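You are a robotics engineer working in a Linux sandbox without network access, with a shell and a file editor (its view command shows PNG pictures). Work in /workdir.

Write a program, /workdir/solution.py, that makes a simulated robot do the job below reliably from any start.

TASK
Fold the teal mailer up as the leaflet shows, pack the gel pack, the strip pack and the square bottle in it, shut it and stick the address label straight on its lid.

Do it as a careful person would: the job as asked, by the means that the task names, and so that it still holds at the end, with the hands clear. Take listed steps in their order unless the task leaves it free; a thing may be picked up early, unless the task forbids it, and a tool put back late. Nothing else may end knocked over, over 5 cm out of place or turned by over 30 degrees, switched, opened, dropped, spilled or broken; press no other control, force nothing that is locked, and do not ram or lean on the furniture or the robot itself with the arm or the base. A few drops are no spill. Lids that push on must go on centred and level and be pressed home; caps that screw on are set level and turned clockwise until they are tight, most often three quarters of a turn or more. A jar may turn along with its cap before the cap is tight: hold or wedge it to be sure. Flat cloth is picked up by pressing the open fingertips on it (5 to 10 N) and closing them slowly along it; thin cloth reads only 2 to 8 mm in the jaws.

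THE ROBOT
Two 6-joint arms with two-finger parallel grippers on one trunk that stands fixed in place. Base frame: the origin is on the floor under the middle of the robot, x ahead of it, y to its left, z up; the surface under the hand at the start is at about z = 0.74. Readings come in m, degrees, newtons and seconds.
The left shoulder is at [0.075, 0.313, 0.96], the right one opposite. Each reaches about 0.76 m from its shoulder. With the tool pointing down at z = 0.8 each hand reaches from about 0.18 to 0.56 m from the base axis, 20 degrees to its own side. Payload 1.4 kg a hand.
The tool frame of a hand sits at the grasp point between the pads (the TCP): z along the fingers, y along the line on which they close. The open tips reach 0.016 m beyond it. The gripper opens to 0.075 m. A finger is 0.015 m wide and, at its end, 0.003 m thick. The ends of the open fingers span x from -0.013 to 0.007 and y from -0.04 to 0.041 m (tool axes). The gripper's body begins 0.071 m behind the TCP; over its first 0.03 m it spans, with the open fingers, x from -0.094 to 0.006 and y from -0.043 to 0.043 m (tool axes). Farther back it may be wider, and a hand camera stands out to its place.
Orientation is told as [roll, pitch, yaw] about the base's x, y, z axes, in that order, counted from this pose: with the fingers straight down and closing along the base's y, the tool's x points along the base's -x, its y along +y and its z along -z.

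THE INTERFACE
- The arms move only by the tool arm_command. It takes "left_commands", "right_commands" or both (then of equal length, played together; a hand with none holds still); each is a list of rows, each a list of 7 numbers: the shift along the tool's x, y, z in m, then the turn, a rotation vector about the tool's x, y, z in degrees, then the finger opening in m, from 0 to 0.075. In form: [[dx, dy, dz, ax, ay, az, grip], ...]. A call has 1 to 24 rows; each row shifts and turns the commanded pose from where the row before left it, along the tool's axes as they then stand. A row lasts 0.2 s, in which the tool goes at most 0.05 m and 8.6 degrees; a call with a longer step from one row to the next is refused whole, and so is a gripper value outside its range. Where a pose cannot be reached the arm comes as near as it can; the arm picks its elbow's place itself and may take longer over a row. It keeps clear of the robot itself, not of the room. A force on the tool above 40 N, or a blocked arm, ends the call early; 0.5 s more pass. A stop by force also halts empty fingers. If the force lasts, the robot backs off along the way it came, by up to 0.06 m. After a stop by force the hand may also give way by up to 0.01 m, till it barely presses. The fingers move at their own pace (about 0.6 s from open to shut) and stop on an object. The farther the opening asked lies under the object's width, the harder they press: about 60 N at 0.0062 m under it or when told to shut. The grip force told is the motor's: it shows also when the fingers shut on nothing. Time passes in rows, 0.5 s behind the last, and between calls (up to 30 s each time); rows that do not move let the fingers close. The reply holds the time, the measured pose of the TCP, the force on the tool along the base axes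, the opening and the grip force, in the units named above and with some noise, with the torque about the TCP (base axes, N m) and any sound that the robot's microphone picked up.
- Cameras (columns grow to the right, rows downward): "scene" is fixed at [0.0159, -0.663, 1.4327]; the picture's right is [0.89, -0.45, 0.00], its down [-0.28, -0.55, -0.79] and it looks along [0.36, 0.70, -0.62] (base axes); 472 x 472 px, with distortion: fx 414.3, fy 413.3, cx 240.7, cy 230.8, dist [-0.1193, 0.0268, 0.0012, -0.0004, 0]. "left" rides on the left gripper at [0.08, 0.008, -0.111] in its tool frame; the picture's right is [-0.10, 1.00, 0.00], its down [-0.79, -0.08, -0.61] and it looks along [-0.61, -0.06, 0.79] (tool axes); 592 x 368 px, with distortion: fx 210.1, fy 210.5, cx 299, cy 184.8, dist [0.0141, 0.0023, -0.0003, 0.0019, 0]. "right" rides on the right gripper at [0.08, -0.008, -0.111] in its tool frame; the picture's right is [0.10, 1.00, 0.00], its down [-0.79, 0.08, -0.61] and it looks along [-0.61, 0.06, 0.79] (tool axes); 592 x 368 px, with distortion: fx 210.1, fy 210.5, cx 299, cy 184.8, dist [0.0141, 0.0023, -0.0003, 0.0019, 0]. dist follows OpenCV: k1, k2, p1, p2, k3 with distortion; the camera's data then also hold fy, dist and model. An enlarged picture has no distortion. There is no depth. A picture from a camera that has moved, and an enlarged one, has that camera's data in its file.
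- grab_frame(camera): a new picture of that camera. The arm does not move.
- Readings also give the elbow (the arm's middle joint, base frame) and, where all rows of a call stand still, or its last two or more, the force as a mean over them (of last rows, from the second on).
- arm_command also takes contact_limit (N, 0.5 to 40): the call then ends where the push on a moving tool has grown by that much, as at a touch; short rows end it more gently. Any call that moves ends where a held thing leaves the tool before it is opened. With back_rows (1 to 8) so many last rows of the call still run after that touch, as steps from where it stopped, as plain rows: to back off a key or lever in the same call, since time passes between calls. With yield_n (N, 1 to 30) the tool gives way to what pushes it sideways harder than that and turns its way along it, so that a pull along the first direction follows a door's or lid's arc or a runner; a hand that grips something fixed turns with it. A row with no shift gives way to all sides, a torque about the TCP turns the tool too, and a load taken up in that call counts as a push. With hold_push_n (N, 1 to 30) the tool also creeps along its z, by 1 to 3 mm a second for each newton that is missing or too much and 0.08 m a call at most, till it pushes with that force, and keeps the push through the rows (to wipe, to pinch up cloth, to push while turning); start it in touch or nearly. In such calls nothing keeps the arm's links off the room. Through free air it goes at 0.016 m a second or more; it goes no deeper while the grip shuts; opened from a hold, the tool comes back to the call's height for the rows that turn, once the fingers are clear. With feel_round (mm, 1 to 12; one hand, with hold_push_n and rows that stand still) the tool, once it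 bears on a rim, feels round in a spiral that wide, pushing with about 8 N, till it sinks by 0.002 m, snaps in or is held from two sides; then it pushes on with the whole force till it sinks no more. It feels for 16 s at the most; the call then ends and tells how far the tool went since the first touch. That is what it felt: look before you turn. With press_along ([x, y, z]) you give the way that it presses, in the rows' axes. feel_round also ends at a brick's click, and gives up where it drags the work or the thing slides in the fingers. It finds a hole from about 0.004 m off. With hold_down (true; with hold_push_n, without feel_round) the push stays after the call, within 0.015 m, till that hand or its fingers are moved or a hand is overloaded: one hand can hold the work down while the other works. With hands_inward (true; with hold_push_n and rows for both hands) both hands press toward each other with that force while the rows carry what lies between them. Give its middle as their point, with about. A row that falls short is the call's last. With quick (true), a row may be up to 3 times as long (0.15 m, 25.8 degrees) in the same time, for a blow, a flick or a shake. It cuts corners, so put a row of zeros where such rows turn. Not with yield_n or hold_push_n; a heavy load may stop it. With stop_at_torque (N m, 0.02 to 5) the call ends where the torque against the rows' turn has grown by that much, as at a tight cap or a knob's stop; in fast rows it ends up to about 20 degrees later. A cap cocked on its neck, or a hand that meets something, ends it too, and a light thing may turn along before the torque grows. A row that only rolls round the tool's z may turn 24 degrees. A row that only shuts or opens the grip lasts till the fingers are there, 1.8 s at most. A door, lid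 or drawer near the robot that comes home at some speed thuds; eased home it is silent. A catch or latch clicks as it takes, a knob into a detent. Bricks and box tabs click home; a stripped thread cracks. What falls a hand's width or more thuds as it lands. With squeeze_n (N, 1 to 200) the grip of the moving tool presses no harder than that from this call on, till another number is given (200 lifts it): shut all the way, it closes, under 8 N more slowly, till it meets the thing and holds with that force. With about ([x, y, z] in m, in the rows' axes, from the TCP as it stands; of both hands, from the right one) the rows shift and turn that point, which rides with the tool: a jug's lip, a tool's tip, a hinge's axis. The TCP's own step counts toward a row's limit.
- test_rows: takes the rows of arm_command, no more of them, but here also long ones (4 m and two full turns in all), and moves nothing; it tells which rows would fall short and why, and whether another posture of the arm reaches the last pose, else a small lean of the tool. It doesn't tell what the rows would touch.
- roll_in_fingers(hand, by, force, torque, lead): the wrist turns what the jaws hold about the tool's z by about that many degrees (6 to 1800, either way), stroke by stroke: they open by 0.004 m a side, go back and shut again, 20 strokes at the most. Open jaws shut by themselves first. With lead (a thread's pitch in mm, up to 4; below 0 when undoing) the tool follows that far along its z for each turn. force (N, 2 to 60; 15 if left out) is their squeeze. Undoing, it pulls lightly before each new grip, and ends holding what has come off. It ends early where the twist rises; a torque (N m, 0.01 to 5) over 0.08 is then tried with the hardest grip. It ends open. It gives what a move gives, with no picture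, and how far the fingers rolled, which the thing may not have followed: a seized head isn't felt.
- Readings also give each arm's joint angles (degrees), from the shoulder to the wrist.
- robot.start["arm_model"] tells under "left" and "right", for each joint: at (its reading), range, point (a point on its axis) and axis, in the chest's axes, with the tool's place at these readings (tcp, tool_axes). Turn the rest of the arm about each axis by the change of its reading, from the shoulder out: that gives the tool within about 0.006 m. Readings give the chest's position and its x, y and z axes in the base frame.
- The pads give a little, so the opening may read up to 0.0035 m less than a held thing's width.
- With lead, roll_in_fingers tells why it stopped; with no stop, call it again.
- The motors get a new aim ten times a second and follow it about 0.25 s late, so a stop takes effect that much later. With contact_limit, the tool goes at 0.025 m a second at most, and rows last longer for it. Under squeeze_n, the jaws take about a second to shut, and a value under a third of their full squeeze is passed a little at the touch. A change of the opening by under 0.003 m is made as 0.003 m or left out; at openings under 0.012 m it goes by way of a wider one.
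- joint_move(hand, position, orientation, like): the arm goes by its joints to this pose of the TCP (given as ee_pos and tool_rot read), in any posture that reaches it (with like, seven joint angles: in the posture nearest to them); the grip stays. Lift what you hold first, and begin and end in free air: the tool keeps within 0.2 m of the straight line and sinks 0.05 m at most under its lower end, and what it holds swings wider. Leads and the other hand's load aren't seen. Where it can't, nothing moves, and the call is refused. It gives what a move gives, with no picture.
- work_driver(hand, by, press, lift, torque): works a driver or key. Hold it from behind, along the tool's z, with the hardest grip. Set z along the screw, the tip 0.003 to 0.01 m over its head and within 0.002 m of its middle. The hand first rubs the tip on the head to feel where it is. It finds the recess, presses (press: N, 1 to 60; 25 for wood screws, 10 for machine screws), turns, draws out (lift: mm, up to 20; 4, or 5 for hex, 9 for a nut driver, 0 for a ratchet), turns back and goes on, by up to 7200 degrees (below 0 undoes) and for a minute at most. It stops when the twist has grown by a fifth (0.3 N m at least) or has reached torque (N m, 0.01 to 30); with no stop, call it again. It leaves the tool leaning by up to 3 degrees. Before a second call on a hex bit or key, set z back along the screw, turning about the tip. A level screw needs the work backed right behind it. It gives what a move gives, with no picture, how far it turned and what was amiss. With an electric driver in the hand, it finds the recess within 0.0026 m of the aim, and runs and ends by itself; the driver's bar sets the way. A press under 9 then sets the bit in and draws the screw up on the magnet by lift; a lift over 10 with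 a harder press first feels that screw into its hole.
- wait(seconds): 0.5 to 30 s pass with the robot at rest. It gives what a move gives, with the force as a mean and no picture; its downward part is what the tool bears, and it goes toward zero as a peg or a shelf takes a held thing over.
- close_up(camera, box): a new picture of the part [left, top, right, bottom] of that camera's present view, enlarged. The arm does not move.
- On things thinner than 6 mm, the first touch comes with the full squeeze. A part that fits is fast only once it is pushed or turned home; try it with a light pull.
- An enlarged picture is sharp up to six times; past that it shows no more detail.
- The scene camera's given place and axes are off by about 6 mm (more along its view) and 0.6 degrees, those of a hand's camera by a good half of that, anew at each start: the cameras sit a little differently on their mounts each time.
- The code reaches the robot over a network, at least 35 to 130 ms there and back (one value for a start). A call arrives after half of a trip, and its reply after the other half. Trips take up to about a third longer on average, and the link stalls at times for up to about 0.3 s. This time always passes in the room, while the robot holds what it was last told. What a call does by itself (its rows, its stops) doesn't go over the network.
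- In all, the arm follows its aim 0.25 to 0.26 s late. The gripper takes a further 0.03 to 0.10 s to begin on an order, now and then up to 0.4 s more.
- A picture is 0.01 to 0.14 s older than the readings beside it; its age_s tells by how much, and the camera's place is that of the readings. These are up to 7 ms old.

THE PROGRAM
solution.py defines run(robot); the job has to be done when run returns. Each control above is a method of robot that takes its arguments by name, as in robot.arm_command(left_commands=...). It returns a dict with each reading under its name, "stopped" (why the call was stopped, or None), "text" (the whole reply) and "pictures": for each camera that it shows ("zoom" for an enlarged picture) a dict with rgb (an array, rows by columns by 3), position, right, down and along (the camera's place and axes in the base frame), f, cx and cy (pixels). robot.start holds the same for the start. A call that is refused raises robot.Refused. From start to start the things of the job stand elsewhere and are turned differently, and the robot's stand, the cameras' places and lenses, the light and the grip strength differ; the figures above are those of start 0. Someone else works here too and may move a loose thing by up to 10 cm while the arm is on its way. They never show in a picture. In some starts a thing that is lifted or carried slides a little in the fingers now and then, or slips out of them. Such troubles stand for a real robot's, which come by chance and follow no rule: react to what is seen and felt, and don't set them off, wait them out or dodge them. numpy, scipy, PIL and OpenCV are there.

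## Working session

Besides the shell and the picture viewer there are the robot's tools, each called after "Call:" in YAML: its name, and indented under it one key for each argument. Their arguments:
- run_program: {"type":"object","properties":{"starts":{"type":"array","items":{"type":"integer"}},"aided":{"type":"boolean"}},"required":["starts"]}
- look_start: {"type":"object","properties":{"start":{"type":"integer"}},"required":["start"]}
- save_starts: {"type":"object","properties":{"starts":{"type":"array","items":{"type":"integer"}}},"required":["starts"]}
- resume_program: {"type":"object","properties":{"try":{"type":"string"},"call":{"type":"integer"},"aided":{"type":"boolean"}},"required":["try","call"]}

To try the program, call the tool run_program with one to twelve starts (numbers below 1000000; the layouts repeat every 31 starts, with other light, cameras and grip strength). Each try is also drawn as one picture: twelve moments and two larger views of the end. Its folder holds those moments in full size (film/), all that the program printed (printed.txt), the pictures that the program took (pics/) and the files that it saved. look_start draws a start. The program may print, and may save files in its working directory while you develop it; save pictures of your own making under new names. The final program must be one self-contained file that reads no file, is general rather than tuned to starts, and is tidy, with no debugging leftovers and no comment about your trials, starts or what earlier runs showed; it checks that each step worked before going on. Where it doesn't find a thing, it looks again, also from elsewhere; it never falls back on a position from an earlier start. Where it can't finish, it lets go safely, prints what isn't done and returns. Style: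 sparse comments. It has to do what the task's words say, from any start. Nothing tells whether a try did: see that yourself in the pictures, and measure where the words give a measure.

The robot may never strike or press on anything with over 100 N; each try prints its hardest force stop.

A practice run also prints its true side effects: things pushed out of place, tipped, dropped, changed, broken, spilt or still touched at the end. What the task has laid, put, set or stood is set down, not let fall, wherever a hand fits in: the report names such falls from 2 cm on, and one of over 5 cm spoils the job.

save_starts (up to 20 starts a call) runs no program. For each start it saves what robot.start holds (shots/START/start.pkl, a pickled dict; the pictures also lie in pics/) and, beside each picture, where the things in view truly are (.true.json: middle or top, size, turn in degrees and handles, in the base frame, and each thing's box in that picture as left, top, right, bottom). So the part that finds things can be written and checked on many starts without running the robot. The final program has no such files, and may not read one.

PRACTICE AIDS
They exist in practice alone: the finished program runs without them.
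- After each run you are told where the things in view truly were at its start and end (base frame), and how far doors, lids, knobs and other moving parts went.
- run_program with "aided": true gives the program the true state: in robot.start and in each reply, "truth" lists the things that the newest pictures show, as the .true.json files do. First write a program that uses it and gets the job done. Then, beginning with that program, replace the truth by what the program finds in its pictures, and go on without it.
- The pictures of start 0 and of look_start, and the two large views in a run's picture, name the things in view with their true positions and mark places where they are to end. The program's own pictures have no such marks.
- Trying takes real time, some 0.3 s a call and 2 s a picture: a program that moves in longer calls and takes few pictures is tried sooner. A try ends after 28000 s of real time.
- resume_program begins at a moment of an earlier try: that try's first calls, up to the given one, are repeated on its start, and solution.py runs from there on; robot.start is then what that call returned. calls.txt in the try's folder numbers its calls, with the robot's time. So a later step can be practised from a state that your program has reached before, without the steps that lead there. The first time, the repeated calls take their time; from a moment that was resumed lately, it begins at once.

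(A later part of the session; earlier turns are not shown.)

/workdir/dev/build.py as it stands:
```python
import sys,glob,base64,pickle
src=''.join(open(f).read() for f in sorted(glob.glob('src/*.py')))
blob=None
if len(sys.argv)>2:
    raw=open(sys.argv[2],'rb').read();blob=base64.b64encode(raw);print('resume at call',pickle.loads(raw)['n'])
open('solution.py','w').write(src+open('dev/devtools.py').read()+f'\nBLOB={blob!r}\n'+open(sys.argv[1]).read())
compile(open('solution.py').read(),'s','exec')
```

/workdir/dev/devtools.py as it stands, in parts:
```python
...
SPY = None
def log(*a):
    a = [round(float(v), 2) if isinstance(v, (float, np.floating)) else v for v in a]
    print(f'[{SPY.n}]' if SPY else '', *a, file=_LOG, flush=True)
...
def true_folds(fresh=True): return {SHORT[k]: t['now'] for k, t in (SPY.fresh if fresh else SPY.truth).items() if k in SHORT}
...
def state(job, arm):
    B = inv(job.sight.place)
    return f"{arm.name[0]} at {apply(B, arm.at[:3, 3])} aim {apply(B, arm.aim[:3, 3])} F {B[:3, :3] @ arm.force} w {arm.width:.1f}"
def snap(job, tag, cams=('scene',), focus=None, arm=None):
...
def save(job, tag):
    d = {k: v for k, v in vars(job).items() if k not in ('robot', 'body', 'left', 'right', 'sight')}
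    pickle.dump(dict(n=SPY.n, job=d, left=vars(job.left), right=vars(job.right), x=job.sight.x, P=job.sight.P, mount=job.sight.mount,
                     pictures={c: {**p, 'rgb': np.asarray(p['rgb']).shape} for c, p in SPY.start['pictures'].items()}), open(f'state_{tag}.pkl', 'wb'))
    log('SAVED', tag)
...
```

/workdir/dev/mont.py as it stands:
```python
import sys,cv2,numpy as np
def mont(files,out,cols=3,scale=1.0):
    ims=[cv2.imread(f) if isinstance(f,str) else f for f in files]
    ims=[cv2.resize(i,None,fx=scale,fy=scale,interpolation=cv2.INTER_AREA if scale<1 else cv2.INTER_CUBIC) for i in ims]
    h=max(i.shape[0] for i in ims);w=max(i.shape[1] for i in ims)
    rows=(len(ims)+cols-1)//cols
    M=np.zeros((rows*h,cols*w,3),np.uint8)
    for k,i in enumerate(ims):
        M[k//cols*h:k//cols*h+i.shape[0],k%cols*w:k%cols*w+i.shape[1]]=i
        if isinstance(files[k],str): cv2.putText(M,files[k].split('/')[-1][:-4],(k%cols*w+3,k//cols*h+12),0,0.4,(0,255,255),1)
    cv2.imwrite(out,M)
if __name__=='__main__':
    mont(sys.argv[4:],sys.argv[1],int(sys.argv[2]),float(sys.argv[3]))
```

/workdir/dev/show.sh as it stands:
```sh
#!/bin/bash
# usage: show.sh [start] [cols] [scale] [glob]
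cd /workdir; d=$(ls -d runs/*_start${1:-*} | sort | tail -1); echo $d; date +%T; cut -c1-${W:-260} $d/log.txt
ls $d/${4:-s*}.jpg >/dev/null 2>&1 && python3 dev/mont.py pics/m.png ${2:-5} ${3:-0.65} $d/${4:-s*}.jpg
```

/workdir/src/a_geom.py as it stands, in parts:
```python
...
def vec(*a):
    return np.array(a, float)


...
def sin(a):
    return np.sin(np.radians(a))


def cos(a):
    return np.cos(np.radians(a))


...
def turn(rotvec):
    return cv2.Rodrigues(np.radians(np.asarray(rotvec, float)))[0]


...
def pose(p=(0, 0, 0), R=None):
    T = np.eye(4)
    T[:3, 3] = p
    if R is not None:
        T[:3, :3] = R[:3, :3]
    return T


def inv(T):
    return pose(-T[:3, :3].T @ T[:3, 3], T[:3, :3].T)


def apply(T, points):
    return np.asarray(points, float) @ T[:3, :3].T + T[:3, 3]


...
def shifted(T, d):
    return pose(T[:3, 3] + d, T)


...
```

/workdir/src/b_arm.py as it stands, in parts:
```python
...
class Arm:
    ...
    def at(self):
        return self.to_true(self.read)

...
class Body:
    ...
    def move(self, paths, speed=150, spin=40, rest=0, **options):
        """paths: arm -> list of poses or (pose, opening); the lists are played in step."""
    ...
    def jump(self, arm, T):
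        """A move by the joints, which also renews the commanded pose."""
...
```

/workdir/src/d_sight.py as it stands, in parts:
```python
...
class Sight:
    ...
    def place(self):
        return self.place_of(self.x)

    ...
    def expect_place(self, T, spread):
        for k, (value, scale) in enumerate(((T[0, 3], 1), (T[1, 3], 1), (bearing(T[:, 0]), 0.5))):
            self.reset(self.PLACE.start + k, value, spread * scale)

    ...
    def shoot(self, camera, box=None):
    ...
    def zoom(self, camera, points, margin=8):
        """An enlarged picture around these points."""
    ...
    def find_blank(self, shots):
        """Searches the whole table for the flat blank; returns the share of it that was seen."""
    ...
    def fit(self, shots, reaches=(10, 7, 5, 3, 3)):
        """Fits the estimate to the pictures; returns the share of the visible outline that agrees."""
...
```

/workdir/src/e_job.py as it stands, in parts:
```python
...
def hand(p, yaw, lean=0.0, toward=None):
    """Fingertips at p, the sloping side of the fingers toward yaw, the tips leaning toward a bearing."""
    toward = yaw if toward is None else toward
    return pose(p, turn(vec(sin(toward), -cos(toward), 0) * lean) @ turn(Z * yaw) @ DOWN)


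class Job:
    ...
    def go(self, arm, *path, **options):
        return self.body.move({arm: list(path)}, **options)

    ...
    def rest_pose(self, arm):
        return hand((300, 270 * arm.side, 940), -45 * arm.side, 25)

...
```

Call:
resume_program:
  try: "runs/007_start4"
  call: 25
  aided: true

```text
start 4: the program ran to its end; ended at 140 s after 43 calls; force stops 0; side effects: wj mailer is still touched; picture: runs/011_start4/film.png
truly, at the start (base frame, m): teal mailer middle [0.367, -0.011, 0.741], turned -109.0 degrees; gel pack middle [0.449, 0.292, 0.748], turned -144.0 degrees; teal mailer inside top [0.371, -0.012, 0.743], turned -109.0 degrees; strip pack middle [0.58, 0.221, 0.748], turned 51.0 degrees; square bottle middle [0.371, 0.397, 0.755], turned -44.0 degrees; address label middle [0.366, -0.377, 0.815], turned -80.0 degrees; label feeder middle [0.402, -0.37, 0.777], turned -80.0 degrees; teal mailer right inner wall middle [0.304, -0.192, 0.741], turned to 0.0 degrees (shut 90.0, open 0.0); teal mailer right wall top middle [0.314, -0.162, 0.741], turned to 0.0 degrees (shut 90.0, open 0.0); manifold lid middle [0.293, 0.774, 0.765], turned -90.0 degrees; teal mailer right outer wall middle [0.325, -0.131, 0.741], turned to -0.0 degrees (shut 90.0, open 0.0); teal mailer right back ear middle [0.405, -0.15, 0.741], turned to 0.0 degrees (shut 90.0, open 0.0); teal mailer right lid wing middle [0.487, -0.168, 0.741], turned to 0.0 degrees (shut 90.0, open 0.0); teal mailer right front ear middle [0.251, -0.096, 0.741], turned to -0.0 degrees (shut 90.0, open 0.0); stopcock holder middle [0.4, 0.79, 0.748], turned -90.0 degrees
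truly, at the end (base frame, m): teal mailer middle [0.37, -0.013, 0.741], turned -109.0 degrees; gel pack middle [0.449, 0.292, 0.748], turned -144.0 degrees; teal mailer inside top [0.373, -0.014, 0.743], turned -109.0 degrees; strip pack middle [0.58, 0.221, 0.748], turned 51.0 degrees; square bottle middle [0.371, 0.397, 0.755], turned -44.0 degrees; address label middle [0.366, -0.377, 0.815], turned -80.0 degrees; teal mailer right inner wall middle [0.306, -0.194, 0.742], turned to 0.9 degrees (shut 90.0, open 0.0); teal mailer left outer wall middle [0.412, 0.107, 0.742], turned to 0.0 degrees (shut 90.0, open 0.0); teal mailer right wall top middle [0.316, -0.164, 0.742], turned to 0.7 degrees (shut 90.0, open 0.0); teal mailer right outer wall middle [0.327, -0.133, 0.741], turned to -0.0 degrees (shut 90.0, open 0.0); teal mailer back wall middle [0.448, -0.041, 0.741], turned to 0.0 degrees (shut 90.0, open 0.0); teal mailer front wall middle [0.292, 0.015, 0.742], turned to 0.0 degrees (shut 90.0, open 0.0); teal mailer left back ear middle [0.486, 0.072, 0.742], turned to 0.0 degrees (shut 90.0, open 0.0); teal mailer left front ear middle [0.332, 0.126, 0.742], turned to 0.0 degrees (shut 90.0, open 0.0); teal mailer left wall top middle [0.423, 0.138, 0.742], turned to -0.0 degrees (shut 90.0, open 0.0); teal mailer right back ear middle [0.407, -0.152, 0.742], turned to 0.0 degrees (shut 90.0, open 0.0)
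truly, parts that move: teal mailer right inner wall turns from 90 (shut) to 0 (open) degrees: 0 at the start, 0 to 0.9 on the way, 0.9 at the end; teal mailer right wall top turns from 90 (shut) to 0 (open) degrees: 0 at the start, 0 to 0.7 on the way, 0.7 at the end; teal mailer right outer wall turns from 90 (shut) to 0 (open) degrees: -0 at the start, -0 to -0 on the way, -0 at the end; teal mailer right back ear turns from 90 (shut) to 0 (open) degrees: 0 at the start, 0 to 0 on the way, 0 at the end; teal mailer right lid wing turns from 90 (shut) to 0 (open) degrees: 0 at the start, 0 to 0 on the way, 0 at the end; teal mailer right front ear turns from 90 (shut) to 0 (open) degrees: -0 at the start, -0 to -0 on the way, -0 at the end; teal mailer left outer wall turns from 90 (shut) to 0 (open) degrees: 0 at the start, 0 to 0 on the way, 0 at the end; teal mailer back wall turns from 90 (shut) to 0 (open) degrees: 0 at the start, 0 to 0 on the way, 0 at the end
```

```bash
cd /workdir; dev/show.sh 4 3 0.6
```

```text
runs/011_start4
18:15:06
[8] scoop [151.3  79.3  -2.1] [145.5  77.5  -1.8] 0,0 r at [125.8  75.1  21.6] aim [119.8  77.   28. ] F [ 0.1  0.1 -1.7] w 0.0
[10] arc 90 0 0,0 -> 0,0 r at [100.4  80.2  32.6] aim [98. 77. 30.] F [ 1.6 -1.5 -0. ] w 0.0
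[12] arc 90 0 0,0 -> 0,0 r at [101.   78.6  31.8] aim [98. 77. 30.] F [ 2.1 -1.2  0.7] w 0.0
[15] arc 90 20 0,0 -> 0,0 r at [101.1  79.   32. ] aim [98. 77. 30.] F [ 1.5 -2.2  0.2] w 0.0
[17] arc 120 0 0,0 -> 0,0 r at [86.8 79.2 28.6] aim [84.  77.  26.2] F [ 2.3 -2.3  0.3] w 0.0
[19] arc 150 0 0,0 -> 0,0 r at [77.5 78.1 18.9] aim [73.8 77.  16. ] F [ 1.3 -1.8  0.2] w 0.0
[21] arc 185 0 0,0 -> 0,0 r at [73.6 79.   3.2] aim [70.1 77.  -0.4] F [ 1.6 -0.9  0.2] w 0.0
[22] a [0.369, -0.013, 0.741] -109.0 t0  | 
[23] 0,0
[26] arc 200 10 0,-0 -> 0,-0 r at [73.7 78.5  1.2] aim [71.7 77.  -7.6] F [ 2.1 -0.9  3.8] w 0.0
[29] b [0.369, -0.013, 0.741] -109.0 t0  | 
[35] scoop [227.9   2.   -2. ] [218.4  -0.6  -1.5] 1,1,-0 r at [193.9  -1.2  40.2] aim [188.4   0.   45. ] F [-0.   0.7  0.2] w 0.0
[36] c [0.37, -0.013, 0.741] -109.0 t0 iR=1 tR=1 | 
[37] 1,1,-0 r at [173.1   1.3  50.6] aim [170.   0.  50.] F [ 2.3 -1.4 -0.1] w 0.0
[38] 1,1,-0 r at [152.9   1.2  55.5] aim [150.   0.  55.] F [ 1.  -0.6  0.2] w 0.0
[39] 1,1,-0 r at [132.6   1.8  61. ] aim [130.   0.  60.] F [ 1.6 -1.6  1.3] w 0.0
[40] 1,1,-0 r at [113.    1.9  60.7] aim [110.   0.  60.] F [ 2.6 -0.9 -0. ] w 0.0
[41] d [0.37, -0.013, 0.741] -109.0 t0 tR=1 iR=1 | 
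[43] e [0.37, -0.013, 0.741] -109.0 t0 iR=1 tR=1 | 
[43] [0.37, -0.013, 0.741] -109.0 t0 iR=1 tR=1
[43] real 141.05 cpu 1.62
```

```bash
cd /workdir; cat > exp/e5.py <<'E'
def experiment(job):
    S=job.sight;L,R=job.left,job.right
    job.go(L,shifted(L.aim,(0,0,-12)))
    def H(x,y,z,lean=0): return S.place@hand((x,y,z),90,lean,180)
    def tip(): return apply(inv(S.place),R.at[:3,3])
    def ang(name): f=true_folds();return ','.join(f'{f.get(n,-9):.1f}' for n in name)
    def trial(name,y,edge,steps,lean=0,pic=False):
        job.go(R,H(edge+11,y,45,lean))
        job.body.jump(R,H(edge+11,y,20,lean))
        S.expect_place(S.place,3);S.fit([S.shoot('right')])
        out=[]
        for x,z in steps:
            job.go(R,H(edge+3+x,y,z,lean),speed=30)
            out.append(f"({x},{z})->{tip()[[0,2]]-(edge+3,0)}F{(S.place[:3,:3].T@R.force)[[0,2]].round(0)} {ang(name)}")
            if pic and x<0 and z<9:
                s=S.zoom('right',apply(R.at,[(0,-20,0),(0,20,0)]),10);cv2.imwrite(f's{SPY.n:03d}.jpg',s.rgb[::-1,::-1,::-1].astype('u1'))
        log(name[0],lean,'\n    '+'\n    '.join(out))
        job.go(R,H(edge+15,y,25,lean))
    n=[('back ear',1)]
    trial(n,77,143,[(8,-11),(-22,-7),(-22,-3),(-22,0),(-22,3),(-22,6),(-22,10),(-22,14)],pic=True)
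    trial(n,77,143,[(8,-5),(-22,-4),(-22,3),(-22,8),(-22,13)])
    n=[('inner',1),('top',1),('outer',1)]
    trial(n,0,218,[(8,-7),(-22,-5),(-22,-1),(-22,3),(-22,7),(-22,12),(-22,17)])
    trial(n,0,218,[(8,-7),(-22,-5),(-22,-1),(-22,3),(-22,7),(-22,12),(-22,17)],-8)
E
python3 dev/build.py exp/e5.py runs/007_start4/state_cal.pkl
```

```text
resume at call 25
```

Call:
resume_program:
  try: "runs/007_start4"
  call: 25
  aided: true

```text
start 4: the program ran to its end; ended at 75 s after 50 calls; force stops 0; side effects: wj mailer is still touched; picture: runs/012_start4/film.png
truly, at the start (base frame, m): teal mailer middle [0.367, -0.011, 0.741], turned -109.0 degrees; gel pack middle [0.449, 0.292, 0.748], turned -144.0 degrees; teal mailer inside top [0.371, -0.012, 0.743], turned -109.0 degrees; strip pack middle [0.58, 0.221, 0.748], turned 51.0 degrees; square bottle middle [0.371, 0.397, 0.755], turned -44.0 degrees; address label middle [0.366, -0.377, 0.815], turned -80.0 degrees; label feeder middle [0.402, -0.37, 0.777], turned -80.0 degrees; teal mailer right inner wall middle [0.304, -0.192, 0.741], turned to 0.0 degrees (shut 90.0, open 0.0); teal mailer right wall top middle [0.314, -0.162, 0.741], turned to 0.0 degrees (shut 90.0, open 0.0); manifold lid middle [0.293, 0.774, 0.765], turned -90.0 degrees; teal mailer right outer wall middle [0.325, -0.131, 0.741], turned to -0.0 degrees (shut 90.0, open 0.0); teal mailer right back ear middle [0.405, -0.15, 0.741], turned to 0.0 degrees (shut 90.0, open 0.0); teal mailer right lid wing middle [0.487, -0.168, 0.741], turned to 0.0 degrees (shut 90.0, open 0.0); teal mailer right front ear middle [0.251, -0.096, 0.741], turned to -0.0 degrees (shut 90.0, open 0.0); stopcock holder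 middle [0.4, 0.79, 0.748], turned -90.0 degrees
truly, at the end (base frame, m): teal mailer middle [0.369, -0.012, 0.741], turned -109.0 degrees; gel pack middle [0.449, 0.292, 0.748], turned -144.0 degrees; teal mailer inside top [0.373, -0.014, 0.743], turned -109.0 degrees; strip pack middle [0.58, 0.221, 0.748], turned 51.0 degrees; square bottle middle [0.371, 0.397, 0.755], turned -44.0 degrees; address label middle [0.366, -0.377, 0.815], turned -80.0 degrees; teal mailer right inner wall middle [0.305, -0.193, 0.742], turned to 0.9 degrees (shut 90.0, open 0.0); teal mailer left outer wall middle [0.411, 0.108, 0.742], turned to 0.0 degrees (shut 90.0, open 0.0); teal mailer right wall top middle [0.316, -0.163, 0.742], turned to 0.8 degrees (shut 90.0, open 0.0); teal mailer back wall middle [0.447, -0.04, 0.741], turned to -0.0 degrees (shut 90.0, open 0.0); teal mailer front wall middle [0.291, 0.015, 0.742], turned to 0.0 degrees (shut 90.0, open 0.0); teal mailer left back ear middle [0.485, 0.072, 0.742], turned to 0.0 degrees (shut 90.0, open 0.0); teal mailer left front ear middle [0.331, 0.127, 0.742], turned to 0.0 degrees (shut 90.0, open 0.0); teal mailer left wall top middle [0.422, 0.138, 0.742], turned to -0.0 degrees (shut 90.0, open 0.0); teal mailer right outer wall middle [0.326, -0.133, 0.741], turned to -0.0 degrees (shut 90.0, open 0.0); teal mailer left inner wall middle [0.433, 0.168, 0.742], turned to -0.0 degrees (shut 90.0, open 0.0)
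truly, parts that move: teal mailer right inner wall turns from 90 (shut) to 0 (open) degrees: 0 at the start, 0 to 2.9 on the way, 0.9 at the end; teal mailer right wall top turns from 90 (shut) to 0 (open) degrees: 0 at the start, 0 to 3.3 on the way, 0.8 at the end; teal mailer right outer wall turns from 90 (shut) to 0 (open) degrees: -0 at the start, -0 to 4.5 on the way, -0 at the end; teal mailer right back ear turns from 90 (shut) to 0 (open) degrees: 0 at the start, 0 to 7 on the way, 0.8 at the end; teal mailer right lid wing turns from 90 (shut) to 0 (open) degrees: 0 at the start, 0 to 0 on the way, 0 at the end; teal mailer right front ear turns from 90 (shut) to 0 (open) degrees: -0 at the start, -0 to -0 on the way, -0 at the end; teal mailer left outer wall turns from 90 (shut) to 0 (open) degrees: 0 at the start, 0 to 0 on the way, 0 at the end; teal mailer back wall turns from 90 (shut) to 0 (open) degrees: 0 at the start, 0 to 0 on the way, -0 at the end
```

```bash
cd /workdir; dev/show.sh 4 3 0.6
```

```text
runs/012_start4
18:17:24
[18] ('back ear', 1) 0 
    (8,-11)->[ 5.  -2.3]F[1. 5.] 0.0
    (-22,-7)->[-1.1 -1.8]F[6. 3.] -0.0
    (-22,-3)->[-1.2 -1.5]F[5. 1.] -0.0
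    (-22,0)->[-1.1 -1.3]F[5. 0.] 0.2
    (-22,3)->[-1.2 -0.7]F[5. 0.] 0.8
    (-22,6)->[-1.2  0.6]F[ 4. -1.] 1.7
    (-22,10)->[-1.   1.2]F[ 4. -1.] 2.5
    (-22,14)->[-1.5  5.1]F[ 2. -0.] 7.0
[27] ('back ear', 1) 0 
    (8,-5)->[ 7.5 -0.5]F[1. 0.] -0.0
    (-22,-4)->[-1.7 -1.5]F[5. 3.] -0.0
    (-22,3)->[-1.9 -0.1]F[ 4. -0.] 1.3
    (-22,8)->[-2.2  1.4]F[ 4. -1.] 2.6
    (-22,13)->[-2.   4.1]F[ 3. -0.] 5.5
[38] ('inner', 1) 0 
    (8,-7)->[ 7.2 -1.7]F[1. 7.] -0.0,-0.0,-0.0
    (-22,-5)->[-3.3 -1.5]F[5. 4.] -0.0,-0.0,-0.0
    (-22,-1)->[-3.3 -1.2]F[4. 0.] -0.0,0.0,0.0
    (-22,3)->[-3.2 -1.1]F[ 4. -1.] -0.0,0.0,0.0
    (-22,7)->[-3.2  1.4]F[ 5. -2.] 0.3,0.4,0.7
    (-22,12)->[-3.5  6.6]F[ 4. -2.] 1.5,1.7,2.0
    (-22,17)->[-4.2 11.8]F[ 2. -2.] 2.6,2.9,3.3
[49] ('inner', 1) -8 
    (8,-7)->[ 6.2 -1.3]F[1. 6.] 1.0,0.9,-0.0
    (-22,-5)->[-1.8 -1. ]F[6. 3.] 1.0,0.9,-0.0
    (-22,-1)->[-1.8 -0.4]F[5. 1.] 1.0,0.9,0.3
    (-22,3)->[-1.5  0.8]F[ 5. -1.] 1.0,0.9,0.5
    (-22,7)->[-1.6  2.9]F[ 4. -1.] 1.1,1.2,1.4
    (-22,12)->[-2.   8.4]F[ 4. -0.] 2.5,2.7,2.6
    (-22,17)->[-2.7 13.4]F[ 4. -1.] 2.9,3.3,4.5
[50] real 62.85 cpu 1.61
```

View /workdir/pics/m.png

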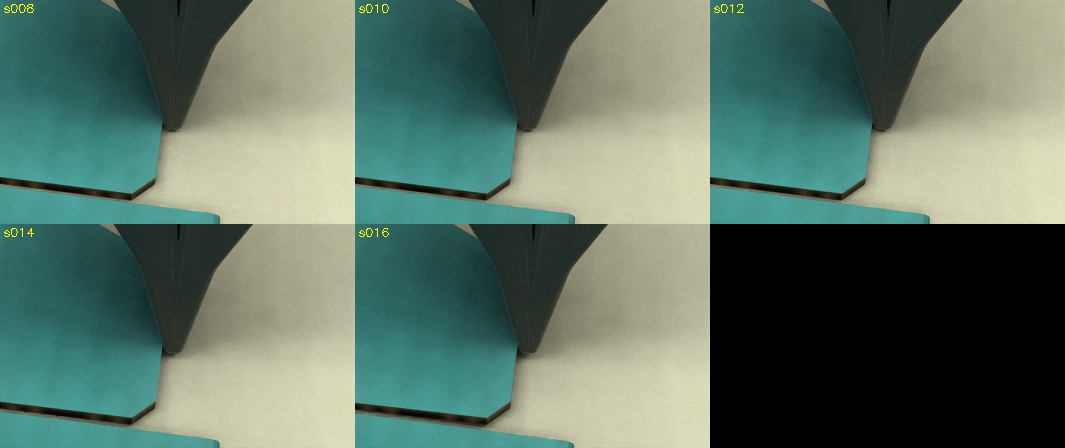

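```bash
cd /workdir; cat > exp/e6.py <<'E'
def experiment(job):
    S=job.sight;L,R=job.left,job.right
    job.go(L,shifted(L.aim,(0,0,-25)))
    def H(x,y,z,lean=0): return S.place@hand((x,y,z),90,lean,180)
    def tip(): return apply(inv(S.place),R.at[:3,3])
    def ang(name): f=true_folds();return ','.join(f'{f.get(n,-9):.0f}' for n in name)
    def scoop(name,y,hinge,edge,push,angles):
        job.go(R,H(edge+11,y,50))
        job.body.jump(R,H(edge+11,y,20))
        S.expect_place(S.place,3);S.fit([S.shoot('right')])
        job.go(R,H(edge+11,y,-8),H(edge+3-push*.6,y,-5),H(edge+3-push,y,-2),speed=40)
        r=edge-hinge;out=[]
        for a in angles:
            job.go(R,H(hinge+3+(r-push)*cos(a)-7*sin(a),y,(r-push)*sin(a)+7*cos(a)),speed=30)
            out.append(f"{a}->{tip()[[0,2]]}F{(S.place[:3,:3].T@R.force)[[0,2]].round(0)} {ang(name)}")
        log(name[0],push,'\n    '+'\n    '.join(out))
    def arc(name,y,hinge,r,a0,a1,hold=0):
        job.go(R,*[H(hinge+r*cos(a)+3,y,2+r*sin(a)) for a in np.linspace(a0,a1,8)],speed=70)
        a=ang(name);st=state(job,R)
        if hold: job.robot.wait(seconds=hold)
        job.go(R,*[H(hinge+r*cos(a)+3,y,2+r*sin(a)) for a in np.linspace(a1,a0,6)],speed=100)
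        log('arc',a1,hold,a,'->',ang(name),st)
    n=[('back ear',1),'back']
    scoop(n,77,95,143,35,(0,15,30,45,60,75))
    job.go(R,H(160,77,35),H(160,77,2));log(ang(n))
    job.go(R,H(140,77,2),H(125,77,14),speed=40);log(ang(n))
    arc(n,77,95,28,25,90)
    arc(n,77,95,28,30,90,15)
    arc(n,77,95,28,30,120)
    arc(n,77,95,28,30,150)
    arc(n,77,95,28,30,185)
    snap(job,'a',('right',))
    job.robot.wait(seconds=15);log(ang(n))
    arc(n,77,95,28,30,200,5)
    job.go(R,H(140,77,80))
    job.go(R,H(200,0,80));snap(job,'b',('right',))
    n=[('inner',1),('top',1),('outer',1)]
    scoop(n,0,163,218,35,(0,15,30,45,60,75))
    snap(job,'c',('right',))
    job.go(R,H(240,0,45));snap(job,'e',('right',))
    save(job,'a')
E
python3 dev/build.py exp/e6.py runs/007_start4/state_cal.pkl
```

```text
resume at call 25
```

Call:
resume_program:
  try: "runs/007_start4"
  call: 25
  aided: true

```text
start 4: the program ran to its end; ended at 122 s after 46 calls; force stops 0; side effects: wj mailer is still touched; picture: runs/013_start4/film.png
truly, at the start (base frame, m): teal mailer middle [0.367, -0.011, 0.741], turned -109.0 degrees; gel pack middle [0.449, 0.292, 0.748], turned -144.0 degrees; teal mailer inside top [0.371, -0.012, 0.743], turned -109.0 degrees; strip pack middle [0.58, 0.221, 0.748], turned 51.0 degrees; square bottle middle [0.371, 0.397, 0.755], turned -44.0 degrees; address label middle [0.366, -0.377, 0.815], turned -80.0 degrees; label feeder middle [0.402, -0.37, 0.777], turned -80.0 degrees; teal mailer right inner wall middle [0.304, -0.192, 0.741], turned to 0.0 degrees (shut 90.0, open 0.0); teal mailer right wall top middle [0.314, -0.162, 0.741], turned to 0.0 degrees (shut 90.0, open 0.0); manifold lid middle [0.293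, 0.774, 0.765], turned -90.0 degrees; teal mailer right outer wall middle [0.325, -0.131, 0.741], turned to -0.0 degrees (shut 90.0, open 0.0); teal mailer right back ear middle [0.405, -0.15, 0.741], turned to 0.0 degrees (shut 90.0, open 0.0); teal mailer right lid wing middle [0.487, -0.168, 0.741], turned to 0.0 degrees (shut 90.0, open 0.0); teal mailer right front ear middle [0.251, -0.096, 0.741], turned to -0.0 degrees (shut 90.0, open 0.0); stopcock holder middle [0.4, 0.79, 0.748], turned -90.0 degrees
truly, at the end (base frame, m): teal mailer middle [0.375, -0.014, 0.741], turned -110.0 degrees; gel pack middle [0.449, 0.292, 0.748], turned -144.0 degrees; teal mailer inside top [0.379, -0.015, 0.743], turned -110.0 degrees; strip pack middle [0.58, 0.221, 0.748], turned 51.0 degrees; square bottle middle [0.371, 0.397, 0.755], turned -44.0 degrees; address label middle [0.366, -0.377, 0.815], turned -80.0 degrees; teal mailer left outer wall middle [0.42, 0.105, 0.742], turned to 0.0 degrees (shut 90.0, open 0.0); teal mailer right inner wall middle [0.308, -0.194, 0.742], turned to 0.2 degrees (shut 90.0, open 0.0); teal mailer back wall middle [0.453, -0.043, 0.742], turned to 0.0 degrees (shut 90.0, open 0.0); teal mailer front wall middle [0.298, 0.015, 0.742], turned to 0.0 degrees (shut 90.0, open 0.0); teal mailer right wall top middle [0.319, -0.164, 0.742], turned to 0.0 degrees (shut 90.0, open 0.0); teal mailer left back ear middle [0.493, 0.069, 0.742], turned to 0.1 degrees (shut 90.0, open 0.0); teal mailer left front ear middle [0.34, 0.126, 0.742], turned to 0.0 degrees (shut 90.0, open 0.0); teal mailer left wall top middle [0.431, 0.136, 0.742], turned to -0.0 degrees (shut 90.0, open 0.0); teal mailer right outer wall middle [0.331, -0.134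, 0.741], turned to -0.0 degrees (shut 90.0, open 0.0); teal mailer left inner wall middle [0.442, 0.165, 0.742], turned to -0.0 degrees (shut 90.0, open 0.0)
truly, parts that move: teal mailer right inner wall turns from 90 (shut) to 0 (open) degrees: 0 at the start, 0 to 10 on the way, 0.2 at the end; teal mailer right wall top turns from 90 (shut) to 0 (open) degrees: 0 at the start, 0 to 9.6 on the way, 0 at the end; teal mailer right outer wall turns from 90 (shut) to 0 (open) degrees: -0 at the start, -0 to 0.6 on the way, -0 at the end; teal mailer right back ear turns from 90 (shut) to 0 (open) degrees: 0 at the start, 0 to 19.9 on the way, 4.4 at the end; teal mailer right lid wing turns from 90 (shut) to 0 (open) degrees: 0 at the start, 0 to 0 on the way, 0 at the end; teal mailer right front ear turns from 90 (shut) to 0 (open) degrees: -0 at the start, -0 to -0 on the way, -0 at the end; teal mailer left outer wall turns from 90 (shut) to 0 (open) degrees: 0 at the start, 0 to 0 on the way, 0 at the end; teal mailer back wall turns from 90 (shut) to 0 (open) degrees: 0 at the start, 0 to 0 on the way, 0 at the end
```

```bash
cd /workdir; dev/show.sh 4 2 0.6
```

```text
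runs/013_start4
18:20:38
[12] ('back ear', 1) 35 
    0->[145.2   1.6]F[ 5. -0.] 3,0
    15->[144.9   2.9]F[ 8. -0.] 4,0
    30->[144.3   6.4]F[ 7. -1.] 8,0
    45->[143.3   9.6]F[8. 1.] 12,0
    60->[142.7  12.2]F[9. 1.] 15,0
    75->[141.3  15.8]F[9. 2.] 20,0
[13] 4,0
[14] 4,-0
[16] arc 90 0 4,-0 -> 4,-0 r at [101.6  80.3  32.1] aim [98. 77. 30.] F [ 2.  -1.9  0.6] w 0.0
[19] arc 90 15 4,0 -> 4,0 r at [100.4  81.2  32.7] aim [98. 77. 30.] F [ 0.2 -1.1  0.2] w 0.0
[21] arc 120 0 4,0 -> 4,0 r at [86.9 80.1 28.6] aim [84.  77.  26.2] F [ 1.8 -2.4  1. ] w 0.0
[23] arc 150 0 4,0 -> 4,0 r at [77.3 79.7 18.6] aim [73.8 77.  16. ] F [ 2.4 -1.3  0.9] w 0.0
[25] arc 185 0 4,0 -> 4,0 r at [74.5 79.1  2.9] aim [70.1 77.  -0.4] F [ 2.4 -2.3  0.5] w 0.0
[26] a [0.372, -0.015, 0.741] -109.0 t0 beR=4 | 
[27] 4,0
[30] arc 200 5 4,-0 -> 4,-0 r at [74.8 79.2  1.3] aim [71.7 77.  -7.6] F [ 0.9 -1.8  4. ] w 0.0
[33] b [0.373, -0.015, 0.741] -109.0 t0  | 
[43] ('inner', 1) 35 
    0->[217.6   1. ]F[ 6. -2.] 1,1,0
    15->[216.7   6. ]F[ 7. -1.] 3,3,0
    30->[215.1  10.2]F[ 7. -0.] 5,5,1
    45->[213.6  13.5]F[ 6. -0.] 7,7,0
    60->[212.2  17.1]F[10.  0.] 9,9,-0
    75->[210.9  19. ]F[10.  2.] 10,10,-0
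[44] c [0.375, -0.014, 0.741] -110.0 t0 iR=10 tR=10 beR=4 | 
[46] e [0.375, -0.014, 0.741] -110.0 t0  | 
[46] SAVED a
[46] real 96.83 cpu 1.4
```

```bash
cd /workdir; cat > exp/e7.py <<'E'
def experiment(job):
    S=job.sight;L,R=job.left,job.right
    rec=[];rng=np.random.default_rng(1)
    def note(tag):
        r=SPY.last
        for a in (L,R):
            rec.append(dict(tag=tag,side=a.side,sent=a.sent,read=a.read,F=np.array(r[a.name+'_force']),M=np.array(r[a.name+'_ft_torque']),mean=a.force,q=r[a.name+'_joint angles']))
    job.body.move({arm: [(job.rest_pose(arm), 0)] for arm in (L,R)}, speed=200)
    P={a:hand((330,170*a.side,880),-50*a.side,0) for a in (L,R)}
    for k in range(30):
        big=k%3==0
        for a in (L,R):
            if big: P[a]=hand(vec(350,190*a.side,890)+rng.uniform(-1,1,3)*(90,50,30),-50*a.side+rng.uniform(-30,30),rng.uniform(0,25),-50*a.side+rng.uniform(-60,60))
            else: P[a]=P[a]@pose(rng.normal(0,9,3),turn(rng.normal(0,2,3)))
        job.body.move({a:[P[a]] for a in (L,R)},speed=150 if big else 50,rest=0)
        note('free')
        if k%5==0:
            job.body.move({a:[P[a]] for a in (L,R)},rest=3);note('rest')
    job.body.move({arm: [(job.rest_pose(arm), 0)] for arm in (L,R)}, speed=200)
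    S.find_blank([S.shoot(c) for c in ('scene','left','right')])
    c=S.place[:3,3]
    for a in (L,R):
        T=hand(c,-70*a.side,0)
        job.go(a,shifted(T,(0,0,50)));job.go(a,shifted(T,(0,0,-5)),speed=50)
        for d in ((0,0,-15),(0,0,-30),(12,0,-30),(-20,0,-30),(0,15,-30),(0,-15,-30),(0,0,-40),(0,0,-20)):
            job.go(a,shifted(T,d),speed=50,rest=2);note('press')
        job.go(a,shifted(T,(0,0,50)),job.rest_pose(a))
    pickle.dump(rec,open('rec.pkl','wb'))
    log(SPY.last['text'])
E
python3 dev/build.py exp/e7.py
```

```text
(no output)
```

Call:
run_program:
  starts: [0,4,14]

```text
start 0: the program ran to its end; ended at 87 s after 63 calls; force stops 0; side effects: none; picture: runs/014_start0/film.png
truly, at the start (base frame, m): teal mailer middle [0.364, 0.006, 0.741], turned -101.0 degrees; gel pack middle [0.546, 0.207, 0.748], turned 161.0 degrees; teal mailer inside top [0.367, 0.005, 0.743], turned -101.0 degrees; strip pack middle [0.404, 0.346, 0.748], turned -76.0 degrees; square bottle middle [0.312, 0.286, 0.755], turned 113.0 degrees; address label middle [0.407, -0.37, 0.815], turned -76.0 degrees; teal mailer right outer wall middle [0.339, -0.119, 0.741], turned to -0.0 degrees (shut 90.0, open 0.0); teal mailer right front ear middle [0.261, -0.095, 0.741], turned to -0.0 degrees (shut 90.0, open 0.0); teal mailer right wall top middle [0.333, -0.151, 0.741], turned to 0.0 degrees (shut 90.0, open 0.0); teal mailer front wall middle [0.282, 0.022, 0.741], turned to 0.0 degrees (shut 90.0, open 0.0); teal mailer right inner wall middle [0.327, -0.182, 0.741], turned to 0.0 degrees (shut 90.0, open 0.0); teal mailer right back ear middle [0.421, -0.126, 0.741], turned to 0.0 degrees (shut 90.0, open 0.0); teal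 mailer back wall middle [0.445, -0.01, 0.741], turned to -0.0 degrees (shut 90.0, open 0.0); teal mailer right lid wing middle [0.505, -0.132, 0.741], turned to 0.0 degrees (shut 90.0, open 0.0); teal mailer lid middle [0.525, -0.025, 0.741], turned to -0.0 degrees (shut 90.0, open 0.0); teal mailer left front ear middle [0.306, 0.138, 0.741], turned to -0.0 degrees (shut 90.0, open 0.0)
truly, at the end (base frame, m): teal mailer middle [0.363, 0.006, 0.741], turned -101.0 degrees; gel pack middle [0.546, 0.207, 0.748], turned 161.0 degrees; teal mailer inside top [0.367, 0.005, 0.743], turned -101.0 degrees; strip pack middle [0.404, 0.346, 0.748], turned -76.0 degrees; square bottle middle [0.312, 0.286, 0.755], turned 113.0 degrees; address label middle [0.407, -0.37, 0.815], turned -76.0 degrees; teal mailer right inner wall middle [0.327, -0.182, 0.742], turned to -0.0 degrees (shut 90.0, open 0.0); label feeder middle [0.443, -0.361, 0.777], turned -76.0 degrees; teal mailer left inner wall middle [0.4, 0.194, 0.741], turned to -0.0 degrees (shut 90.0, open 0.0); teal mailer right wall top middle [0.333, -0.151, 0.742], turned to -0.0 degrees (shut 90.0, open 0.0); teal mailer left front ear middle [0.306, 0.138, 0.741], turned to 0.0 degrees (shut 90.0, open 0.0); teal mailer left wall top middle [0.394, 0.163, 0.741], turned to -0.0 degrees (shut 90.0, open 0.0); teal mailer right outer wall middle [0.339, -0.119, 0.742], turned to 0.0 degrees (shut 90.0, open 0.0); teal mailer left outer wall middle [0.388, 0.131, 0.741], turned to 0.0 degrees (shut 90.0, open 0.0); teal mailer right front ear middle [0.261, -0.095, 0.742], turned to 0.0 degrees (shut 90.0, open 0.0); teal mailer right back ear middle [0.421, -0.126, 0.742], turned to 0.0 degrees (shut 90.0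, open 0.0)
truly, parts that move: teal mailer right outer wall turns from 90 (shut) to 0 (open) degrees: -0 at the start, -0 to -0 on the way, 0 at the end; teal mailer right front ear turns from 90 (shut) to 0 (open) degrees: -0 at the start, -0 to -0 on the way, 0 at the end; teal mailer right wall top turns from 90 (shut) to 0 (open) degrees: 0 at the start, 0 to 0 on the way, -0 at the end; teal mailer front wall turns from 90 (shut) to 0 (open) degrees: 0 at the start, 0 to 0 on the way, 0 at the end; teal mailer right inner wall turns from 90 (shut) to 0 (open) degrees: 0 at the start, 0 to 0 on the way, -0 at the end; teal mailer right back ear turns from 90 (shut) to 0 (open) degrees: 0 at the start, 0 to 0 on the way, 0 at the end; teal mailer back wall turns from 90 (shut) to 0 (open) degrees: -0 at the start, -0 to -0 on the way, -0 at the end; teal mailer right lid wing turns from 90 (shut) to 0 (open) degrees: 0 at the start, 0 to 0 on the way, 0 at the end

start 4: the program ran to its end; ended at 87 s after 63 calls; force stops 0; side effects: none; picture: runs/014_start4/film.png
truly, at the start (base frame, m): teal mailer middle [0.367, -0.011, 0.741], turned -109.0 degrees; gel pack middle [0.449, 0.292, 0.748], turned -144.0 degrees; teal mailer inside top [0.371, -0.012, 0.743], turned -109.0 degrees; strip pack middle [0.58, 0.221, 0.748], turned 51.0 degrees; square bottle middle [0.371, 0.397, 0.755], turned -44.0 degrees; address label middle [0.366, -0.377, 0.815], turned -80.0 degrees; label feeder middle [0.402, -0.37, 0.777], turned -80.0 degrees; teal mailer right inner wall middle [0.304, -0.192, 0.741], turned to 0.0 degrees (shut 90.0, open 0.0); teal mailer right wall top middle [0.314, -0.162, 0.741], turned to 0.0 degrees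 (shut 90.0, open 0.0); manifold lid middle [0.293, 0.774, 0.765], turned -90.0 degrees; teal mailer right outer wall middle [0.325, -0.131, 0.741], turned to -0.0 degrees (shut 90.0, open 0.0); teal mailer right back ear middle [0.405, -0.15, 0.741], turned to 0.0 degrees (shut 90.0, open 0.0); teal mailer right lid wing middle [0.487, -0.168, 0.741], turned to 0.0 degrees (shut 90.0, open 0.0); teal mailer right front ear middle [0.251, -0.096, 0.741], turned to -0.0 degrees (shut 90.0, open 0.0); stopcock holder middle [0.4, 0.79, 0.748], turned -90.0 degrees
truly, at the end (base frame, m): teal mailer middle [0.367, -0.011, 0.742], turned -109.0 degrees; gel pack middle [0.449, 0.292, 0.748], turned -144.0 degrees; teal mailer inside top [0.371, -0.012, 0.743], turned -109.0 degrees; strip pack middle [0.58, 0.221, 0.748], turned 51.0 degrees; square bottle middle [0.371, 0.397, 0.755], turned -44.0 degrees; address label middle [0.366, -0.377, 0.815], turned -80.0 degrees; label feeder middle [0.402, -0.37, 0.777], turned -80.0 degrees; teal mailer right inner wall middle [0.304, -0.192, 0.742], turned to -0.0 degrees (shut 90.0, open 0.0); teal mailer right wall top middle [0.314, -0.162, 0.742], turned to -0.0 degrees (shut 90.0, open 0.0); teal mailer right outer wall middle [0.325, -0.131, 0.742], turned to 0.0 degrees (shut 90.0, open 0.0); teal mailer left front ear middle [0.329, 0.128, 0.742], turned to 0.0 degrees (shut 90.0, open 0.0); teal mailer right back ear middle [0.405, -0.15, 0.742], turned to 0.0 degrees (shut 90.0, open 0.0); teal mailer left inner wall middle [0.43, 0.17, 0.742], turned to -0.0 degrees (shut 90.0, open 0.0); teal mailer left wall top middle [0.42, 0.14, 0.742], turned to -0.0 degrees (shut 90.0, open 0.0); teal mailer right front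 ear middle [0.251, -0.096, 0.741], turned to -0.0 degrees (shut 90.0, open 0.0); teal mailer left outer wall middle [0.409, 0.109, 0.742], turned to 0.0 degrees (shut 90.0, open 0.0)
truly, parts that move: teal mailer right inner wall turns from 90 (shut) to 0 (open) degrees: 0 at the start, 0 to 0 on the way, -0 at the end; teal mailer right wall top turns from 90 (shut) to 0 (open) degrees: 0 at the start, 0 to 0 on the way, -0 at the end; teal mailer right outer wall turns from 90 (shut) to 0 (open) degrees: -0 at the start, -0 to -0 on the way, 0 at the end; teal mailer right back ear turns from 90 (shut) to 0 (open) degrees: 0 at the start, 0 to 0 on the way, 0 at the end; teal mailer right lid wing turns from 90 (shut) to 0 (open) degrees: 0 at the start, 0 to 0 on the way, 0 at the end; teal mailer right front ear turns from 90 (shut) to 0 (open) degrees: -0 at the start, -0 to -0 on the way, -0 at the end; teal mailer left front ear turns from 90 (shut) to 0 (open) degrees: -0 at the start, -0 to -0 on the way, 0 at the end; teal mailer left inner wall turns from 90 (shut) to 0 (open) degrees: 0 at the start, 0 to 0 on the way, -0 at the end

start 14: the program ran to its end; ended at 91 s after 63 calls; force stops 0; side effects: none; picture: runs/014_start14/film.png
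truly, at the start (base frame, m): teal mailer middle [0.434, -0.061, 0.741], turned -91.0 degrees; gel pack middle [0.461, 0.218, 0.748], turned -11.0 degrees; teal mailer inside top [0.438, -0.061, 0.743], turned -91.0 degrees; strip pack middle [0.7, 0.185, 0.748], turned -162.0 degrees; square bottle middle [0.574, 0.184, 0.755], turned 133.0 degrees; address label middle [0.658, -0.382, 0.815], turned -76.0 degrees; teal mailer right front ear middle [0.35, -0.178, 0.741], turned to -0.0 degrees (shut 90.0, open 0.0); teal mailer front wall middle [0.351, -0.059, 0.741], turned to -0.0 degrees (shut 90.0, open 0.0); teal mailer left front ear middle [0.354, 0.06, 0.741], turned to -0.0 degrees (shut 90.0, open 0.0); teal mailer right outer wall middle [0.431, -0.188, 0.741], turned to -0.0 degrees (shut 90.0, open 0.0); teal mailer right wall top middle [0.431, -0.22, 0.741], turned to 0.0 degrees (shut 90.0, open 0.0); teal mailer left inner wall middle [0.437, 0.131, 0.741], turned to 0.0 degrees (shut 90.0, open 0.0); teal mailer left wall top middle [0.437, 0.099, 0.741], turned to 0.0 degrees (shut 90.0, open 0.0); teal mailer right inner wall middle [0.43, -0.252, 0.741], turned to 0.0 degrees (shut 90.0, open 0.0); teal mailer left outer wall middle [0.436, 0.067, 0.741], turned to -0.0 degrees (shut 90.0, open 0.0); teal mailer right back ear middle [0.513, -0.181, 0.741], turned to 0.0 degrees (shut 90.0, open 0.0)
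truly, at the end (base frame, m): teal mailer middle [0.434, -0.064, 0.742], turned -91.0 degrees; gel pack middle [0.461, 0.218, 0.748], turned -11.0 degrees; teal mailer inside top [0.438, -0.064, 0.743], turned -91.0 degrees; strip pack middle [0.7, 0.185, 0.748], turned -162.0 degrees; square bottle middle [0.574, 0.184, 0.755], turned 133.0 degrees; address label middle [0.658, -0.382, 0.815], turned -76.0 degrees; teal mailer right front ear middle [0.35, -0.181, 0.742], turned to 0.0 degrees (shut 90.0, open 0.0); teal mailer right inner wall middle [0.431, -0.256, 0.742], turned to -0.0 degrees (shut 90.0, open 0.0); teal mailer right wall top middle [0.431, -0.224, 0.742], turned to -0.0 degrees (shut 90.0, open 0.0); teal mailer right outer wall middle [0.432, -0.191, 0.742], turned to 0.0 degrees (shut 90.0, open 0.0); teal mailer front wall middle [0.351, -0.063, 0.742], turned to 0.0 degrees (shut 90.0, open 0.0); teal mailer right back ear middle [0.513, -0.184, 0.742], turned to 0.0 degrees (shut 90.0, open 0.0); teal mailer left inner wall middle [0.436, 0.128, 0.742], turned to -0.0 degrees (shut 90.0, open 0.0); teal mailer left front ear middle [0.354, 0.056, 0.742], turned to 0.0 degrees (shut 90.0, open 0.0); teal mailer left wall top middle [0.436, 0.096, 0.742], turned to -0.0 degrees (shut 90.0, open 0.0); teal mailer back wall middle [0.517, -0.065, 0.742], turned to -0.0 degrees (shut 90.0, open 0.0)
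truly, parts that move: teal mailer right front ear turns from 90 (shut) to 0 (open) degrees: -0 at the start, -0 to -0 on the way, 0 at the end; teal mailer front wall turns from 90 (shut) to 0 (open) degrees: -0 at the start, -0 to -0 on the way, 0 at the end; teal mailer left front ear turns from 90 (shut) to 0 (open) degrees: -0 at the start, -0 to -0 on the way, 0 at the end; teal mailer right outer wall turns from 90 (shut) to 0 (open) degrees: -0 at the start, -0 to -0 on the way, 0 at the end; teal mailer right wall top turns from 90 (shut) to 0 (open) degrees: 0 at the start, 0 to 0 on the way, -0 at the end; teal mailer left inner wall turns from 90 (shut) to 0 (open) degrees: 0 at the start, 0 to 0 on the way, -0 at the end; teal mailer left wall top turns from 90 (shut) to 0 (open) degrees: 0 at the start, 0 to 0 on the way, -0 at the end; teal mailer right inner wall turns from 90 (shut) to 0 (open) degrees: 0 at the start, 0 to 0 on the way, -0 at the end
```

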